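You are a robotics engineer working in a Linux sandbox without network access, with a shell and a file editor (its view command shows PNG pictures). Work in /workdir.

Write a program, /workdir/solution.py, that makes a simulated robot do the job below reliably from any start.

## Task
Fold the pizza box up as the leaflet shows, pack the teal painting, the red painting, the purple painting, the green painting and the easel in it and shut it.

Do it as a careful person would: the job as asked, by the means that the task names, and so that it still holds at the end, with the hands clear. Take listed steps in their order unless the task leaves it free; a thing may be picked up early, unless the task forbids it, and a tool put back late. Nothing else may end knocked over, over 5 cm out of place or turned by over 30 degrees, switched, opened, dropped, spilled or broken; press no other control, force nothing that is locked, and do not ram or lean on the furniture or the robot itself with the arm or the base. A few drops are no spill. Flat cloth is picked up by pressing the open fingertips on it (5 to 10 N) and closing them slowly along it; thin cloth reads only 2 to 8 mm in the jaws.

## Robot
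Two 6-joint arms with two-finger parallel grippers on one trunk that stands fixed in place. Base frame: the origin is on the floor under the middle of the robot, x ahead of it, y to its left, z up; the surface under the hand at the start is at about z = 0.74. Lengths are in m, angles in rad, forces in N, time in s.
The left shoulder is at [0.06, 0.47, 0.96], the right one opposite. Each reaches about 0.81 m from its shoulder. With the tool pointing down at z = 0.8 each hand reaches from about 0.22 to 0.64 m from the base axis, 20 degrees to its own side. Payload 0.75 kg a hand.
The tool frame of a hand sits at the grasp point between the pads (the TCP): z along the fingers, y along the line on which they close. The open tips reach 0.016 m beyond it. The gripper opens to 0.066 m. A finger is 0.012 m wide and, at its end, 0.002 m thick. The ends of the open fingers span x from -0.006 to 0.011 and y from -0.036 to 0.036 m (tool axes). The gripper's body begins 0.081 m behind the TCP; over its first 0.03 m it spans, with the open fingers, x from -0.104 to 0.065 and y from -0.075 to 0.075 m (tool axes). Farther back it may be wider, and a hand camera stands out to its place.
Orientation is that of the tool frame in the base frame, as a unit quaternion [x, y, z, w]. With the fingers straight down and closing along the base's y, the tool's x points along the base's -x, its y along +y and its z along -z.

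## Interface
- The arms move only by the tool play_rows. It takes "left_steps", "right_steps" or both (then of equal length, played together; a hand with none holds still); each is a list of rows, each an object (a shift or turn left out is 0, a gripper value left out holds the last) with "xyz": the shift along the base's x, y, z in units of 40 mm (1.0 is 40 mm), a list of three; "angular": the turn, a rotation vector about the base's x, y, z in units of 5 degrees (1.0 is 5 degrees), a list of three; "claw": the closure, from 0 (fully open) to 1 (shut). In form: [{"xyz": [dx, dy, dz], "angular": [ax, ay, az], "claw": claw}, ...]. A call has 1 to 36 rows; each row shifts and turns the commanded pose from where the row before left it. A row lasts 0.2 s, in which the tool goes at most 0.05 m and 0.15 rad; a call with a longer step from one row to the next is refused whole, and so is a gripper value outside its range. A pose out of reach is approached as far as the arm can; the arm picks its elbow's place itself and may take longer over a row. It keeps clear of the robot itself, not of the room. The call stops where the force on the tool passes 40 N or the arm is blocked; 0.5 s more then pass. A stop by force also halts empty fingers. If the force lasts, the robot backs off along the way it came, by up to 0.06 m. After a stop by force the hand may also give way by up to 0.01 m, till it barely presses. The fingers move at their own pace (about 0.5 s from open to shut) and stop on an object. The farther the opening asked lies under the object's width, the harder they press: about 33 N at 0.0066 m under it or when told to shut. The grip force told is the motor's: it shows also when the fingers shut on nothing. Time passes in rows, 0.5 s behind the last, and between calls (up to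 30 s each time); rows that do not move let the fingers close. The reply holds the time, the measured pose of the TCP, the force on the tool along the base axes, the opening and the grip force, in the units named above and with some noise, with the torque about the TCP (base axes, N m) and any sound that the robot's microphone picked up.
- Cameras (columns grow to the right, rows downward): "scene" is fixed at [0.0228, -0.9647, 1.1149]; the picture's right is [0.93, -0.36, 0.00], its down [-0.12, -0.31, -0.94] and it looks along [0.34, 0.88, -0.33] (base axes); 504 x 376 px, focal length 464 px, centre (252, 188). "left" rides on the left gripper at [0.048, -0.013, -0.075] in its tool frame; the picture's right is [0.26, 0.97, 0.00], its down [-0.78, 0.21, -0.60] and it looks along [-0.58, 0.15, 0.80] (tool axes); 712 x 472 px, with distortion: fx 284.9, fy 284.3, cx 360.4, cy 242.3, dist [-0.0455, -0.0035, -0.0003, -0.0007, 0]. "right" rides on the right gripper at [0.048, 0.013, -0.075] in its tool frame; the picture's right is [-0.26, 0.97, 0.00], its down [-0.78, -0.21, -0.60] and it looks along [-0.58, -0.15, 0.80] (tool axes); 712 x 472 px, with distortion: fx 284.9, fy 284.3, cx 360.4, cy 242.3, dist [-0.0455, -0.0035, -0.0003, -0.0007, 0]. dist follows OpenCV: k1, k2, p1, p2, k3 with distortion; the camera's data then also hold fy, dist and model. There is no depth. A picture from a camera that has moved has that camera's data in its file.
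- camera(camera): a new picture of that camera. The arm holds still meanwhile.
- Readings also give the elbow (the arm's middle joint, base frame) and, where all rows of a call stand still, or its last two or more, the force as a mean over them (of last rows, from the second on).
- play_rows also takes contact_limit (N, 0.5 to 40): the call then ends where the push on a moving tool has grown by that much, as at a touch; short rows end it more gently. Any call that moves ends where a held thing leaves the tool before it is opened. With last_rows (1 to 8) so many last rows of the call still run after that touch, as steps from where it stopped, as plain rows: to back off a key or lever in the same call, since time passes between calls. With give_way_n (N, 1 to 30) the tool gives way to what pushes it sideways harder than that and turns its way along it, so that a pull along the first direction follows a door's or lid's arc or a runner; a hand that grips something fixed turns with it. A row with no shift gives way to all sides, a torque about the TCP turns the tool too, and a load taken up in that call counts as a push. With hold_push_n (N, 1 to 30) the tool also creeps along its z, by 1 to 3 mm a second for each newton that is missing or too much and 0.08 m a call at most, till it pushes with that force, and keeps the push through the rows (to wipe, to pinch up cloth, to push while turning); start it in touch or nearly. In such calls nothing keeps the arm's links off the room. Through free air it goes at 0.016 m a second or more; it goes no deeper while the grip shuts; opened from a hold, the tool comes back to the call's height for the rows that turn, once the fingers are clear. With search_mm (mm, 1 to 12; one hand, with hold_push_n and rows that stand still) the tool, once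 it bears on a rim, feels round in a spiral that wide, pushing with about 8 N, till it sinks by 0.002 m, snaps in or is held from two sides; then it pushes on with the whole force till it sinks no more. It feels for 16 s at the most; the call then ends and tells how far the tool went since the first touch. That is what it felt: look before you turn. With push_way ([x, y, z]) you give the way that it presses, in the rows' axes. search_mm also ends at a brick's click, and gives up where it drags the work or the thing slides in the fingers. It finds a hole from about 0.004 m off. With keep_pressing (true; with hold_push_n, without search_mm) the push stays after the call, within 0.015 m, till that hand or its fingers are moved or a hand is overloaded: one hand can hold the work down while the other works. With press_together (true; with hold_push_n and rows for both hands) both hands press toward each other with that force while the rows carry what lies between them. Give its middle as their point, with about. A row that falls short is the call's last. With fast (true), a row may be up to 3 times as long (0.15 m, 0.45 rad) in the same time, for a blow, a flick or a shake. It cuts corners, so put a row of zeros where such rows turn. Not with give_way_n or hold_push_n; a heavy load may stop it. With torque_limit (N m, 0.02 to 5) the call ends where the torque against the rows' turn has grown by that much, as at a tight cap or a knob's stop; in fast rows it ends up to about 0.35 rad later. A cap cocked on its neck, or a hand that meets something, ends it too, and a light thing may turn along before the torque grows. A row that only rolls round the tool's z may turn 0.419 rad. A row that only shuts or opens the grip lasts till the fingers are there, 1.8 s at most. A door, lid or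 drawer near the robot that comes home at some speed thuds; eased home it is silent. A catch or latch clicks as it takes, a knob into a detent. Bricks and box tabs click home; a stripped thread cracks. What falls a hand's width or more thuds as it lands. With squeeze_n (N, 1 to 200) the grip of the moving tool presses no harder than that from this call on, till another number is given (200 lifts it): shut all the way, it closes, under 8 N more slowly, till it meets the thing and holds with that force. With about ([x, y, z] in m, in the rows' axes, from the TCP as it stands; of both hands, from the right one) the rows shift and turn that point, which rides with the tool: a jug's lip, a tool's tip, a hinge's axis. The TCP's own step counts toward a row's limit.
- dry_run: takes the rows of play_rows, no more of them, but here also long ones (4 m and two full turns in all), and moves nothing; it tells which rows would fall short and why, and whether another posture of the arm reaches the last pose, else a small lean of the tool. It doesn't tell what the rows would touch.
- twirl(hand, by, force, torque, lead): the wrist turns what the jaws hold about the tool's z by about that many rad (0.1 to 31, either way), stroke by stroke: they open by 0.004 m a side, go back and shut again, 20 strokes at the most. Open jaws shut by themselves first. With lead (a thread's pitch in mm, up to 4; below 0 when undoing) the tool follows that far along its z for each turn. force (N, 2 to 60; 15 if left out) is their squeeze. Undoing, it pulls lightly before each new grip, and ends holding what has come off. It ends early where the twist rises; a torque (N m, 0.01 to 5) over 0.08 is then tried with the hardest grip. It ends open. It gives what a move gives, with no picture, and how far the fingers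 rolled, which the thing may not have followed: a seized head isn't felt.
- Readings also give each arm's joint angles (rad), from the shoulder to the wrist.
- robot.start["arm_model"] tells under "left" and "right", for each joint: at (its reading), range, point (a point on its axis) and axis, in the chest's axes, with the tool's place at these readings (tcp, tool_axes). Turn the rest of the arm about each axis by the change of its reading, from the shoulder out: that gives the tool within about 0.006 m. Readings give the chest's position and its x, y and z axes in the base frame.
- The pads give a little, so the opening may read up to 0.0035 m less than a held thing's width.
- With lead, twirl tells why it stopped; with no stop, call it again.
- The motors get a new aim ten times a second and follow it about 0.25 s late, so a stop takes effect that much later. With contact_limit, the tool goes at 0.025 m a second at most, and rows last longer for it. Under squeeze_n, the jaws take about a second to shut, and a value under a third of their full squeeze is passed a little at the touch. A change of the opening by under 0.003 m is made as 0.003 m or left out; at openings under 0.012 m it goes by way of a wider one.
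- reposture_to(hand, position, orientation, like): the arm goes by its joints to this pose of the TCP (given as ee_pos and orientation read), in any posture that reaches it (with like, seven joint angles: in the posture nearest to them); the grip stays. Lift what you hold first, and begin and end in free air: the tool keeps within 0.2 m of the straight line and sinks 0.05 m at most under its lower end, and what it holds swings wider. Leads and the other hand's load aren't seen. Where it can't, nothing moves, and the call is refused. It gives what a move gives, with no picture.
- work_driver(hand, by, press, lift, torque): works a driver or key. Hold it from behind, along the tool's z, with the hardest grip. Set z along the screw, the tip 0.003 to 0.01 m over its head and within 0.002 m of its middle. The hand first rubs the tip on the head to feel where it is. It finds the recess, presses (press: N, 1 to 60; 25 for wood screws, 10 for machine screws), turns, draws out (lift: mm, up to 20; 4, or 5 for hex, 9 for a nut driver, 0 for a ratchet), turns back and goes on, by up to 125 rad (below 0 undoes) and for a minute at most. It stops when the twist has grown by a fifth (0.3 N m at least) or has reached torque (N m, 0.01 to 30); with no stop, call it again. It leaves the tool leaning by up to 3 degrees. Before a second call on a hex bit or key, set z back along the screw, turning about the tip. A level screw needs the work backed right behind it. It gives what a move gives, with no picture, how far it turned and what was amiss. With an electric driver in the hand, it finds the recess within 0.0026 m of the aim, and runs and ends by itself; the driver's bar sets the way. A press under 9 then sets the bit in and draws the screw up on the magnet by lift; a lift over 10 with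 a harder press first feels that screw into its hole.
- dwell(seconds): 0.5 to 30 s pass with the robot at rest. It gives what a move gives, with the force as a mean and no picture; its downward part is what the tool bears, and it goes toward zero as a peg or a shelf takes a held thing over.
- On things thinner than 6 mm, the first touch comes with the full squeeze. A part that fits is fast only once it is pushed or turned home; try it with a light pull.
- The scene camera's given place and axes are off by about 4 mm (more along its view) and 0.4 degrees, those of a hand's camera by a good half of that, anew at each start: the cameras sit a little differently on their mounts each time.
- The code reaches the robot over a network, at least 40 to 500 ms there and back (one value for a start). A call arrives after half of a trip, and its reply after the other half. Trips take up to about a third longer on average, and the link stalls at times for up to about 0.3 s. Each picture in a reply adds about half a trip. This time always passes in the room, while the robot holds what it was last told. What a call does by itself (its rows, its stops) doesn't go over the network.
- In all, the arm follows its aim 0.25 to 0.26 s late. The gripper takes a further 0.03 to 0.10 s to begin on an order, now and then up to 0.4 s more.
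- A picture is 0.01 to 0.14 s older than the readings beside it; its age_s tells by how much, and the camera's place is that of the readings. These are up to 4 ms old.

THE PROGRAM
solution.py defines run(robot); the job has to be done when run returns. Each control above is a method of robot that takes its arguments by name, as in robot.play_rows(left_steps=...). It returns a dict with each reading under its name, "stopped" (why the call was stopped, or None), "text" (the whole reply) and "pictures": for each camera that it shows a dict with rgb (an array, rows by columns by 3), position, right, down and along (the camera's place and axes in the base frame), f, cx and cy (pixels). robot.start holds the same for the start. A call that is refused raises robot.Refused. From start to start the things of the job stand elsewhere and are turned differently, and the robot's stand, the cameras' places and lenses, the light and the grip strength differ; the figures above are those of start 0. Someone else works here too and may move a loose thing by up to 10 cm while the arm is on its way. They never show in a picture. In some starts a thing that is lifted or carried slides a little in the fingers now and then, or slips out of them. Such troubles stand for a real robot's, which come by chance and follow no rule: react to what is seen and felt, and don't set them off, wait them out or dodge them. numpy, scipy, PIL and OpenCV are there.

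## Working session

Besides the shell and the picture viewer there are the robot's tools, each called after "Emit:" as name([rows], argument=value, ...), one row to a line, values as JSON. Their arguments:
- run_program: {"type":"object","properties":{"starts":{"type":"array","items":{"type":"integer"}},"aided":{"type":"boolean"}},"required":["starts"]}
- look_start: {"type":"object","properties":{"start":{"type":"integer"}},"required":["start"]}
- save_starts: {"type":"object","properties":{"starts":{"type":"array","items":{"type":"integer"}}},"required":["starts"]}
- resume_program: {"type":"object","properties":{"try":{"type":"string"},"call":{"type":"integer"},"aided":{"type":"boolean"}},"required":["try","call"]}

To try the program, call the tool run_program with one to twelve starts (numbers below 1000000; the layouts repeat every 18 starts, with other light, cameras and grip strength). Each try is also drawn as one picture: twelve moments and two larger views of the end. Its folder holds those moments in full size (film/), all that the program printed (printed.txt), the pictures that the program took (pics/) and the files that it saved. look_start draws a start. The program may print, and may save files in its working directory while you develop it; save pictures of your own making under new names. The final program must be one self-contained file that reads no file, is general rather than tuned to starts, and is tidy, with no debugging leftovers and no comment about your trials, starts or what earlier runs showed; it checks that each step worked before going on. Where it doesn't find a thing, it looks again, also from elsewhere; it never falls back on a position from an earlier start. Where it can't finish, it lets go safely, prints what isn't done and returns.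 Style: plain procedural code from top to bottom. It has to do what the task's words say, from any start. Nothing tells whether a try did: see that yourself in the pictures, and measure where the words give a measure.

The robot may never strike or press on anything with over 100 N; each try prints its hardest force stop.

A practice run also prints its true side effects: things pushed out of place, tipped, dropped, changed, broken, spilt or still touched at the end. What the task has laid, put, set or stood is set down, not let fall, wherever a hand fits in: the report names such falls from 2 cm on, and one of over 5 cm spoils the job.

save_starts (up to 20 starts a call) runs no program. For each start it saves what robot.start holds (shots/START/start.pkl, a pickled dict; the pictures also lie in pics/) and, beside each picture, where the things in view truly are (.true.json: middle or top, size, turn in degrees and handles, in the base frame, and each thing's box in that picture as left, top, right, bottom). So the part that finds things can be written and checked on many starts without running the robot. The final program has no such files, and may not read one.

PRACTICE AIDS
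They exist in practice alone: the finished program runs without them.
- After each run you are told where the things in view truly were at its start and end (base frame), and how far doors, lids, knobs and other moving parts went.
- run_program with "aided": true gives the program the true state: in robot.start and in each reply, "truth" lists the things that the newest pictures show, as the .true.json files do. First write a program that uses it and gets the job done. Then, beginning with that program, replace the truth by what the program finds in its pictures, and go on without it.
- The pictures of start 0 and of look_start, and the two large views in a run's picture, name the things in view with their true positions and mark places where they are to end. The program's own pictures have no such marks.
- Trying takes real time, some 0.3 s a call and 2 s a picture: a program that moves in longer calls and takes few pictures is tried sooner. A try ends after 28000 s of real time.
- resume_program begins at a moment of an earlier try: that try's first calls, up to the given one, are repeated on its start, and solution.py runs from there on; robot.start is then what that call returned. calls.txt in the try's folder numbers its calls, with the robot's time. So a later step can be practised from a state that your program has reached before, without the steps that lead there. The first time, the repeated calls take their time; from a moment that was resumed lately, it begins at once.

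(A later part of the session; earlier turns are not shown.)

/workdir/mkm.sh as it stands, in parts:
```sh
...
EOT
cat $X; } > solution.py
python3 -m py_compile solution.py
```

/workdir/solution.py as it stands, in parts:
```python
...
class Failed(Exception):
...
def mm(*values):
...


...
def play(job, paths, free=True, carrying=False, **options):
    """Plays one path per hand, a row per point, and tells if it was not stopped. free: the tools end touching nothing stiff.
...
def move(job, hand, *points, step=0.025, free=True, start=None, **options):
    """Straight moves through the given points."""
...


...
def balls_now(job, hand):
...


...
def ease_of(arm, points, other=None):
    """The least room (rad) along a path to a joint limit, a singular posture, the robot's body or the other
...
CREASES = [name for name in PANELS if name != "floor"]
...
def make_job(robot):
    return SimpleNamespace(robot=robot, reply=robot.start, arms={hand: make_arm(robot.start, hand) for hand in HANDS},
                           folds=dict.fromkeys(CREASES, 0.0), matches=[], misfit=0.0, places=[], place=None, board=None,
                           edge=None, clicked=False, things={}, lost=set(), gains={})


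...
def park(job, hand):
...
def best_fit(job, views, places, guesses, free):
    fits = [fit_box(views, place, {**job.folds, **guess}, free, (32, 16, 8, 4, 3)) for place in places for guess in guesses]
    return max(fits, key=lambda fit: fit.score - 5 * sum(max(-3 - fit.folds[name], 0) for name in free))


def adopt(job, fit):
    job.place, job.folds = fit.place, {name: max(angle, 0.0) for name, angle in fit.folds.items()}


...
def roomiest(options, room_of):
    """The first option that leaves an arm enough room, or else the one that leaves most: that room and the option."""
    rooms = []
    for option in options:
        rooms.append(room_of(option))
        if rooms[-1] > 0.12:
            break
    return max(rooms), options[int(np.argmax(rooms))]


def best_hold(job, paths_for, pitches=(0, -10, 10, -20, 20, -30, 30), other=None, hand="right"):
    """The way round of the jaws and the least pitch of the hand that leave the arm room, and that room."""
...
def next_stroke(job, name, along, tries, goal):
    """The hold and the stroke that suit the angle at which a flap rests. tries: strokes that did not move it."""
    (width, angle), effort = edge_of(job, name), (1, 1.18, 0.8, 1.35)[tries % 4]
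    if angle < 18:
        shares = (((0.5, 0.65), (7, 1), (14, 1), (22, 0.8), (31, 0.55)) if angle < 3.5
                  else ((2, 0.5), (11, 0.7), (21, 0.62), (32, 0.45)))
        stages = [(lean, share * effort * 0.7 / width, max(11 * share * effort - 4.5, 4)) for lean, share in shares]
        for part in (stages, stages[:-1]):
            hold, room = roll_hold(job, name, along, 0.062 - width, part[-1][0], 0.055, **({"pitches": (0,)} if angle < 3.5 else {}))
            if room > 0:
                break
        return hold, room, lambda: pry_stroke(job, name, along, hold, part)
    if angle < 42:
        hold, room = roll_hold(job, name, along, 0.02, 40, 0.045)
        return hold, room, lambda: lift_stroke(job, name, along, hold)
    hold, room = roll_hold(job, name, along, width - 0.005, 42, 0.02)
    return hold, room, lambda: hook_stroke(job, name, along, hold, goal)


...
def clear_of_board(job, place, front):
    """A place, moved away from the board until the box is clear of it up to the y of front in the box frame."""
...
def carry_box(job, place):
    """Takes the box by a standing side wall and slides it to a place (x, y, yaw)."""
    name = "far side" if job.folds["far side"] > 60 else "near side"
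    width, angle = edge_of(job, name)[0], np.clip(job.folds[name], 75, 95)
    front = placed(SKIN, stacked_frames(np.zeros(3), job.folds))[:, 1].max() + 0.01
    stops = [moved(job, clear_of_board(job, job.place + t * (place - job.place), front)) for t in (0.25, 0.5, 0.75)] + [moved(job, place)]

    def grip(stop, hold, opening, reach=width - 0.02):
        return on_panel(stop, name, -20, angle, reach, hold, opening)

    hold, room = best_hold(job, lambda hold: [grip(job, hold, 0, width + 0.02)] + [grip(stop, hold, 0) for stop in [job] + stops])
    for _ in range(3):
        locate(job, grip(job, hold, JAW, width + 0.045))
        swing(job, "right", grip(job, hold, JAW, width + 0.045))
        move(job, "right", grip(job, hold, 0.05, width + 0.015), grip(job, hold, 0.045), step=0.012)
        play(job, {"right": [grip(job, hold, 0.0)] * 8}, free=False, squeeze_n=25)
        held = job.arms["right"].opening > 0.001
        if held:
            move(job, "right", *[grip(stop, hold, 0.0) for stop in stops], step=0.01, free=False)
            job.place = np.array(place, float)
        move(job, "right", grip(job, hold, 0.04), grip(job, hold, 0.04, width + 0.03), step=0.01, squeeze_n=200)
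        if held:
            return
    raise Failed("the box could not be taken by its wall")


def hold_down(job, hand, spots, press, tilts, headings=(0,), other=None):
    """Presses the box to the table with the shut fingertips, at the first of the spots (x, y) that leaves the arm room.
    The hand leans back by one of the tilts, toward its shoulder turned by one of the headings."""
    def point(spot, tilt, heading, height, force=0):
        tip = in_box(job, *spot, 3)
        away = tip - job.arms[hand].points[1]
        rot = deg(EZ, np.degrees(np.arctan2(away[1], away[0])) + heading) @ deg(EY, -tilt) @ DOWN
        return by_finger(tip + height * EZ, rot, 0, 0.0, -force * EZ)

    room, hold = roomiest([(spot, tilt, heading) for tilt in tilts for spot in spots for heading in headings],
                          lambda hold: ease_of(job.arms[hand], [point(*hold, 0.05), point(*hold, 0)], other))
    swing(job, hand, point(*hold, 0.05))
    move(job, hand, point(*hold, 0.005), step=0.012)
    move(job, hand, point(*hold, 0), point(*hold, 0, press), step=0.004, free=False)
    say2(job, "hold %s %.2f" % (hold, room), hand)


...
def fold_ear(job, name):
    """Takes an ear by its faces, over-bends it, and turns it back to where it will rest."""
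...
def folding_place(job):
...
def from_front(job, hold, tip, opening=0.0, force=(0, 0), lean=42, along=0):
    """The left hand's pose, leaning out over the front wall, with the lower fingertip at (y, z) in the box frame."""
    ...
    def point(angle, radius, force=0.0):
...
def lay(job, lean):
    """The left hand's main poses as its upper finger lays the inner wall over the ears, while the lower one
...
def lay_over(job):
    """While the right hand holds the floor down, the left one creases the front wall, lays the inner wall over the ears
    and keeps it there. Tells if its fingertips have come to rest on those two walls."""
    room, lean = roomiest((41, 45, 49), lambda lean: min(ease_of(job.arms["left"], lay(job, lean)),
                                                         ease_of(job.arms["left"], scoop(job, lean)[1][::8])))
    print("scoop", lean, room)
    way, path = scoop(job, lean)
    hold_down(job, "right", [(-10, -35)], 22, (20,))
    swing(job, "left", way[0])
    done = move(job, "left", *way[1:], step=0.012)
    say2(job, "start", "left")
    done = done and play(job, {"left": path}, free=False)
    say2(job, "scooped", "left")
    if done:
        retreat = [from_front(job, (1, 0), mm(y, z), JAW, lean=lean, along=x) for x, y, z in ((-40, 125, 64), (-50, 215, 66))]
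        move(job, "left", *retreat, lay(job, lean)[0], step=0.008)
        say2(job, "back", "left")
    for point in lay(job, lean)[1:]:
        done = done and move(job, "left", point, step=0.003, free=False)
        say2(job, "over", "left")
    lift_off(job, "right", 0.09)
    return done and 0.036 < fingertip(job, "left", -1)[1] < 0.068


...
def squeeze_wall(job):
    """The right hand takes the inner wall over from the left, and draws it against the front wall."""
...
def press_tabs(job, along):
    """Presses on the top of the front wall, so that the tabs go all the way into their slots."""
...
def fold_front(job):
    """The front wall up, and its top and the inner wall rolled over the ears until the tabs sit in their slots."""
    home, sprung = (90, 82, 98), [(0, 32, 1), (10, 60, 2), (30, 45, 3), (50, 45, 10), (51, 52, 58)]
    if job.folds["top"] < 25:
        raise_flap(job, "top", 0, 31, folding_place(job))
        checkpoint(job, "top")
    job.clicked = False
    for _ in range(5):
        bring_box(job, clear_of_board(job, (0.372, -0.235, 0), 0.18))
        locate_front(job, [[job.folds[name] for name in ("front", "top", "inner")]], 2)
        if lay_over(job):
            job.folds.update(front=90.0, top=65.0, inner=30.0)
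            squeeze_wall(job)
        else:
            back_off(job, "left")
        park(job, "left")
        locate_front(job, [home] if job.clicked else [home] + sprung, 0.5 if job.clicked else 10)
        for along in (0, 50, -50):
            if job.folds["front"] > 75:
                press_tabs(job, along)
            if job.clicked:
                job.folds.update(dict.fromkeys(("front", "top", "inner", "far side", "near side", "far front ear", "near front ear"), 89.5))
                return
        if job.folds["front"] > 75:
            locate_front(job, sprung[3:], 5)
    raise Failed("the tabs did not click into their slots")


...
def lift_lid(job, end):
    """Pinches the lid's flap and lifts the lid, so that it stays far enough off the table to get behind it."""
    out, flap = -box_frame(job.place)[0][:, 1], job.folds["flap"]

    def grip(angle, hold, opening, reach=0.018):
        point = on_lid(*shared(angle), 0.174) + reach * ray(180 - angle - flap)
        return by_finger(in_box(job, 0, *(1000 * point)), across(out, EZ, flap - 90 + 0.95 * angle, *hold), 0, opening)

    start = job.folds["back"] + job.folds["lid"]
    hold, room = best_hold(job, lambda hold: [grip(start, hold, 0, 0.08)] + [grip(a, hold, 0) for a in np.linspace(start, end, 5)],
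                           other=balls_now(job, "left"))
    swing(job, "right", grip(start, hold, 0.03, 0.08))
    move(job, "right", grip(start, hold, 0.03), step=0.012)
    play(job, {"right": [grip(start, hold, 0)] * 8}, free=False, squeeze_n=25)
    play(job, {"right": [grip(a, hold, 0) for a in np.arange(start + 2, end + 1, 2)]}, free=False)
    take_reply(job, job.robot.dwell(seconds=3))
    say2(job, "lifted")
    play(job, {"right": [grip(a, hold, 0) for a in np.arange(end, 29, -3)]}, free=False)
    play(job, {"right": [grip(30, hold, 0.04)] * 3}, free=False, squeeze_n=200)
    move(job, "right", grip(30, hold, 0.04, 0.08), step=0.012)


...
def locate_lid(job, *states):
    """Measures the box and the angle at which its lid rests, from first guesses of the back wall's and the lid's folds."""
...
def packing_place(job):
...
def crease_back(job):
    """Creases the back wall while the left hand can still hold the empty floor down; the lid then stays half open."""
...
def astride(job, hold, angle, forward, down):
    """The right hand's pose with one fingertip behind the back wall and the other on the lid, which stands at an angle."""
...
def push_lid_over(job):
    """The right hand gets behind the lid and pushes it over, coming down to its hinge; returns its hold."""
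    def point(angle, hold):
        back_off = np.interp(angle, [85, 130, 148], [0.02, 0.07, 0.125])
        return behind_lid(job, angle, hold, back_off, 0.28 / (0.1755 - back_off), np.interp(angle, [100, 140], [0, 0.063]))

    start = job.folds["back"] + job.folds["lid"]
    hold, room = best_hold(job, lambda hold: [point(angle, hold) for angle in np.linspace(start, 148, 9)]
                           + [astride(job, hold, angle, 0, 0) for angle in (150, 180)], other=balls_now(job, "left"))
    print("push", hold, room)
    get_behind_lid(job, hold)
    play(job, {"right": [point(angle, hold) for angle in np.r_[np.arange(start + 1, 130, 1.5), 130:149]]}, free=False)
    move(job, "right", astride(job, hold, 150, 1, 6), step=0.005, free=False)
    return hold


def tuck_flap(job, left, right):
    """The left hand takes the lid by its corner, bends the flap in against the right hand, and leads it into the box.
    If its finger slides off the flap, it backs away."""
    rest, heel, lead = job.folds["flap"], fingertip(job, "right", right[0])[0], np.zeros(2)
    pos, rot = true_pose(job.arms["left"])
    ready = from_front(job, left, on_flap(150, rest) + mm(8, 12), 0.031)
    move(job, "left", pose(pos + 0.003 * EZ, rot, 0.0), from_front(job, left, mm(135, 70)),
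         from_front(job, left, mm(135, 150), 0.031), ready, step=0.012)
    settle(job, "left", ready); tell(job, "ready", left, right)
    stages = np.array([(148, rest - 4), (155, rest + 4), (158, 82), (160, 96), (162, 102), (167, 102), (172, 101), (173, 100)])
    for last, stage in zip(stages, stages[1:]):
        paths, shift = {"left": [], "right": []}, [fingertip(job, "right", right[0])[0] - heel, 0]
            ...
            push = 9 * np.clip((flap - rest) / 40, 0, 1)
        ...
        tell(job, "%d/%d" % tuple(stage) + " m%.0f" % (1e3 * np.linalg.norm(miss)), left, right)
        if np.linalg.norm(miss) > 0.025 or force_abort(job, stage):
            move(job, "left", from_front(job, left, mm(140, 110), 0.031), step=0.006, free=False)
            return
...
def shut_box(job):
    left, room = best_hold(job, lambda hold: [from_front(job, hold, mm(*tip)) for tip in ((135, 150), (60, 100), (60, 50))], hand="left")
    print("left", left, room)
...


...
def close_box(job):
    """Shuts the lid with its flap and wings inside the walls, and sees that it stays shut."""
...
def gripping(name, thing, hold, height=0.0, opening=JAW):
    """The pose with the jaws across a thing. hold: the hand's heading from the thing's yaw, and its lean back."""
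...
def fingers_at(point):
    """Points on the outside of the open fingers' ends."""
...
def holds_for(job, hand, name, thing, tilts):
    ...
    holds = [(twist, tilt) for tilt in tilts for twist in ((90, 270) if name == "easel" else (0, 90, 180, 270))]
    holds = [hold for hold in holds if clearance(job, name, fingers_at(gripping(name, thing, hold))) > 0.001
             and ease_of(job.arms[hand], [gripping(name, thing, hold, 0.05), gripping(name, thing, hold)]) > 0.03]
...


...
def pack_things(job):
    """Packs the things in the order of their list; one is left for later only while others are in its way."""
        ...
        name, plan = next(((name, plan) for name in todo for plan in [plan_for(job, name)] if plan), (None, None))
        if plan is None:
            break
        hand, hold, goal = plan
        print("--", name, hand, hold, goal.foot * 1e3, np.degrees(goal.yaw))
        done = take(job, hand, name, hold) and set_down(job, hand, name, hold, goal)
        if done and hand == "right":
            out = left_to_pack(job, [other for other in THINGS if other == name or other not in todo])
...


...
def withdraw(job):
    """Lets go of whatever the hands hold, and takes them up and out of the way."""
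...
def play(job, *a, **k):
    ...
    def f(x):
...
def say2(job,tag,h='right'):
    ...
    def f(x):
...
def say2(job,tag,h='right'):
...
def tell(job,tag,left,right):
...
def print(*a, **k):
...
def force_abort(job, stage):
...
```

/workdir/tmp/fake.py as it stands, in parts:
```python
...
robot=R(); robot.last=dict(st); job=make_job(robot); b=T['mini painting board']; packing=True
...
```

```bash
cd /workdir; cp -r src src_111; cat > tmp/final.py <<'E'
import re, glob, ast, builtins, symtable
s = "".join(open(f).read() for f in sorted(glob.glob('/workdir/src/[a-cE-Ze-y]_*.py')))
def sub(a, b):
    global s
    assert s.count(a) == 1, (s.count(a), a)
    s = s.replace(a, b)
# fixes
sub('''fit.score - 5 * sum(max(-3 - fit.folds[name], 0) for name in free))''',
    '''fit.score - 5 * sum(max(-3 - fit.folds[name], fit.folds[name] - 115, 0) for name in free))''')
sub('''    job.place, job.folds = fit.place, {name: max(angle, 0.0) for name, angle in fit.folds.items()}''',
    '''    """Takes a fit over, within the angles at which a crease can rest."""
    job.place, job.folds = fit.place, {name: float(np.clip(angle, 0, 105)) for name, angle in fit.folds.items()}''')
sub('''    for _ in range(5):
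        angle = locate_lid(''', '''    for _ in range(7):
        angle = locate_lid(''')
sub('''        if angle < 18:
            lift_lid(job, 74)''', '''        if angle < 18 or job.folds["back"] < 5:
            job.folds.update(back=0.0, lid=0.0)     # a low lid is gripped as if it lay flat: it gives way to the fingers
            lift_lid(job, 74)''')
sub('''things={}, lost=set(), gains={})''', '''things={}, lost=set(), leeway=0.001, gains={})''')
sub('''fingers_at(gripping(name, thing, hold))) > 0.001''', '''fingers_at(gripping(name, thing, hold))) > job.leeway''')
sub('''        if plan is None:
            break
''', '''        if plan is None:
            if not todo or job.leeway < -0.02:
                break
            job.leeway -= 0.006     # things that lie on each other leave the fingers no clear way
            continue
''')
# dev calls
sub('; tell(job, "ready", left, right)', '')
sub(' or force_abort(job, stage)', '')
sub('''    done = move(job, "left", *way[1:], step=0.012)
    say2(job, "start", "left")
    done = done and play(job, {"left": path}, free=False)
''', '''    done = move(job, "left", *way[1:], step=0.012) and play(job, {"left": path}, free=False)
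''')
s = re.sub(r'(?m)^ *(for name in names: )?(say2|tell|report|checkpoint|tell_thing|say_grip)\(job.*\n', '', s)
s = re.sub(r'(?m)^ *print\("(match|board|edge|--|scoop|push|left|not seen|SLIPPED|above|stroke)".*\n', '', s)
# unused results
sub('''    hold, room = best_hold(job, lambda hold: [grip(job, hold, 0, width + 0.02)] + [grip(stop, hold, 0) for stop in [job] + stops])''',
    '''    hold = best_hold(job, lambda hold: [grip(job, hold, 0, width + 0.02)] + [grip(stop, hold, 0) for stop in [job] + stops])[0]''')
sub('''    room, hold = roomiest([(spot, tilt, heading) for tilt in tilts for spot in spots for heading in headings],
                          lambda hold:''', '''    hold = roomiest([(spot, tilt, heading) for tilt in tilts for spot in spots for heading in headings],
                    lambda hold:''')
sub('''    room, lean = roomiest((41, 45, 49), lambda lean: min(ease_of(job.arms["left"], lay(job, lean)),
                                                         ease_of(''', '''    lean = roomiest((41, 45, 49), lambda lean: min(ease_of(job.arms["left"], lay(job, lean)),
                                                   ease_of(''')
sub('''or else the one that leaves most: that room and the option."""''', '''or else the one that leaves most."""''')
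sub('''    return max(rooms), options[int(np.argmax(rooms))]''', '''    return options[int(np.argmax(rooms))]''')
sub('''    hold, room = best_hold(job, lambda hold: [grip(start, hold, 0, 0.08)] + [grip(a, hold, 0) for a in np.linspace(start, end, 5)],
                           other=balls_now(job, "left"))''', '''    hold = best_hold(job, lambda hold: [grip(start, hold, 0, 0.08)] + [grip(a, hold, 0) for a in np.linspace(start, end, 5)],
                     other=balls_now(job, "left"))[0]''')
sub('''    hold, room = best_hold(job, lambda hold: [point(angle, hold) for angle in np.linspace(start, 148, 9)]
                           + [astride(job, hold, angle, 0, 0) for angle in (150, 180)], other=balls_now(job, "left"))''',
    '''    hold = best_hold(job, lambda hold: [point(angle, hold) for angle in np.linspace(start, 148, 9)]
                     + [astride(job, hold, angle, 0, 0) for angle in (150, 180)], other=balls_now(job, "left"))[0]''')
sub('''    left, room = best_hold(job, lambda hold: [from_front(job, hold, mm(*tip)) for tip in ((135, 150), (60, 100), (60, 50))], hand="left")''',
    '''    """The left hand holds the front wall down while the right one pushes the lid over; together they tuck its flap in."""
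    left = best_hold(job, lambda hold: [from_front(job, hold, mm(*tip)) for tip in ((135, 150), (60, 100), (60, 50))], hand="left")[0]''')
compile(s, 'solution.py', 'exec')
top = symtable.symtable(s, 'solution.py', 'exec')
known = {x.get_name() for x in top.get_symbols() if x.is_assigned() or x.is_imported()} | set(dir(builtins))
used = set()
def walk(t):
    for x in t.get_symbols():
        if x.is_referenced() and (x.is_global() or t is top):
            used.add(x.get_name())
            if x.get_name() not in known: print("UNDEFINED", x.get_name(), t.get_name())
    for c in t.get_children(): walk(c)
walk(top)
print("unused:", known - used - set(dir(builtins)))
open('/workdir/solution.py', 'w').write(s)
E
python3 tmp/final.py && wc -l solution.py && grep -n "print(\|open(\|truth\|DEV\|roomiest(" solution.py; cp solution.py tmp/solution_final.py; cat tmp/fake.py
```

```text
unused: {'run'}
2161 solution.py
1058:def roomiest(options, room_of):
1309:    hold = roomiest([(spot, tilt, heading) for tilt in tilts for spot in spots for heading in headings],
1459:    lean = roomiest((41, 45, 49), lambda lean: min(ease_of(job.arms["left"], lay(job, lean)),
2145:            print("The %s hand could not be taken away: %s" % (hand, reason))
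2157:            print("Stopped: %s. Not done: %s." % (reason, ", ".join(title for title, _ in steps[number:])))
2160:        print("The box is folded, packed and shut.")
import sys,pickle,json
sys.path.insert(0,'/workdir')
import solution as S
from solution import *
s=int(sys.argv[1])
st=pickle.load(open('/workdir/shots/%d/start.pkl'%s,'rb')); T={}
for cam in ('scene','right','left'):
    d=json.load(open('/workdir/shots/%d/pics/000_%s.true.json'%(s,cam))); T.update({t['name']:t for t in (d if isinstance(d,list) else d['things'])})
st.pop('truth',None)
if len(sys.argv)>3: T=load_views(sys.argv[3])[25]['truth']
class R:
    start=st; Refused=ValueError; t=0; n=0
    def reply(self):
        r=dict(self.last); r['time_s']=self.t; r['text']=''; r['stopped']=None; return r
    def play_rows(self,left_steps=None,right_steps=None,**k):
        self.t+=0.7+0.2*len(left_steps or right_steps); self.n+=1
        for h,rows in (('left',left_steps),('right',right_steps)):
            if rows:
                assert all(np.linalg.norm(r['xyz'])<=1.25 and np.linalg.norm(r['angular'])*5<8.6 for r in rows)
                a=job.arms[h]; q=a.q
                tq=solve_joints(a,a.aim.pos,a.aim.rot,posture_for(a,a.aim.pos,a.aim.rot))[0]; q=tq-joint_error(a.flaw,weight_torques(a,tq))
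                p,r=chain(a,q)[:2]; self.last[h+'_ee_pos']=p; self.last[h+'_orientation']=Rotation.from_matrix(r).as_quat(); self.last[h+'_joint angles']=np.insert(q,2,0)
                o=(1-rows[-1]['claw'])*JAW
                self.last[h+'_opening']=0.049 if o<0.01 and self.last[h+'_opening']>0.04 and packing else o
        return self.reply()
    def camera(self,camera): return dict(pictures=st['pictures'])
    def dwell(self,seconds): self.t+=seconds; return self.reply()
robot=R(); robot.last=dict(st); job=make_job(robot); b=T['mini painting board']; packing=True
S.print=print=S._print
job.edge=float(sys.argv[2]); job.board=np.r_[b['centre'][:2],np.radians(b['yaw']+90)]; job.place=packing_place(job)
job.folds.update(dict.fromkeys(CREASES,90.)); job.folds.update(back=33.,lid=10.,flap=45.)
first={n:SimpleNamespace(foot=np.r_[T[n]['centre'][:2],0.749],yaw=np.radians(T[n]['yaw'])) for n in THINGS}
S.find_thing=lambda job,view,name,near,reach: SimpleNamespace(foot=job.things.get(name,first[name]).foot.copy(),yaw=job.things.get(name,first[name]).yaw,score=0.9)
S.locate=lambda job,hover,*a: swing(job,'right',hover)
S.tell_thing=lambda *a:None
pack_things(job); print(robot.t,robot.n); packing=False
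S.say2=S.tell=lambda *a:None
def ov(job,guesses,free): job.folds.update(guesses[0])
S.overview=ov
close_box(job); withdraw(job); print(robot.t,robot.n)
```

```bash
cd /workdir/tmp; python3 - <<'E'
s=open('fake.py').read().replace("S.print=print=S._print\n","")
head=s[:s.index("pack_things(job); print")]
open('fake_a.py','w').write(head+'''
pack_things(job); print('packed',robot.t,robot.n); packing=False
def ov(job,guesses=({},),free=None): job.folds.update(guesses[0])
S.overview=ov; S.shows_contents=lambda job: False
close_box(job); withdraw(job); print('shut',robot.t,robot.n)
''')
open('fake_b.py','w').write(head+'''
packing=False; job.folds.update(dict.fromkeys(CREASES,0.)); job.place=folding_place(job)
S.overview=lambda *a,**k: None
def attempt(title,f):
    try: f(); print(title,'ran',flush=True)
    except Failed as e: print(title,'Failed:',e,flush=True)
for a in (0,30,60):
    job.folds['near side']=a; attempt('stroke %d'%a,next_stroke(job,'near side',0,0,140)[2])
job.folds.update({'far side':87,'near side':87})
attempt('carry',lambda: carry_box(job,job.place+[-0.01,0,0.05]))
attempt('hold',lambda: hold_down(job,'left',[(-50,176)],15,(30,35,40,44),(0,-8)))
attempt('ear',lambda: fold_ear(job,'far back ear')); park(job,'left')
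job.place=clear_of_board(job,(0.372,-0.235,0),0.18); job.folds['top']=31
attempt('lay',lambda: lay_over(job)); job.folds.update(front=90.,top=65.,inner=30.)
attempt('squeeze',lambda: squeeze_wall(job)); park(job,'left'); attempt('tabs',lambda: press_tabs(job,0))
job.folds.update(top=90.,inner=90.,flap=74.); job.place=packing_place(job)
fits=iter([(-9,15),(20,4),(38,0)])
def ov(job,guesses=({},),free=None):
    b,l=next(fits); adopt(job,SimpleNamespace(place=job.place,folds={**job.folds,'back':b,'lid':l}))
S.overview=ov; attempt('back',lambda: crease_back(job))
''')
E
(timeout 70 python3 fake_a.py 0 0.25 > a.txt 2>&1 &  timeout 70 python3 fake_b.py 0 0.25 > b.txt 2>&1; wait); tail -n 8 a.txt; tail -n 16 b.txt; cmp ../solution.py solution_final.py; for s in 33 54 55 62 64 66 69 70; do echo -n "$s "; grep -c SLIPPED ../runs/111_start$s/dev.txt; done
```

```text
packed 327.9000000000003 129
shut 422.4000000000003 156
stroke 0 ran
stroke 30 ran
stroke 60 ran
carry Failed: the box could not be taken by its wall
hold ran
ear ran
lay ran
squeeze ran
tabs ran
back ran
33 0
54 0
55 0
62 0
64 0
66 0
69 0
70 0
```

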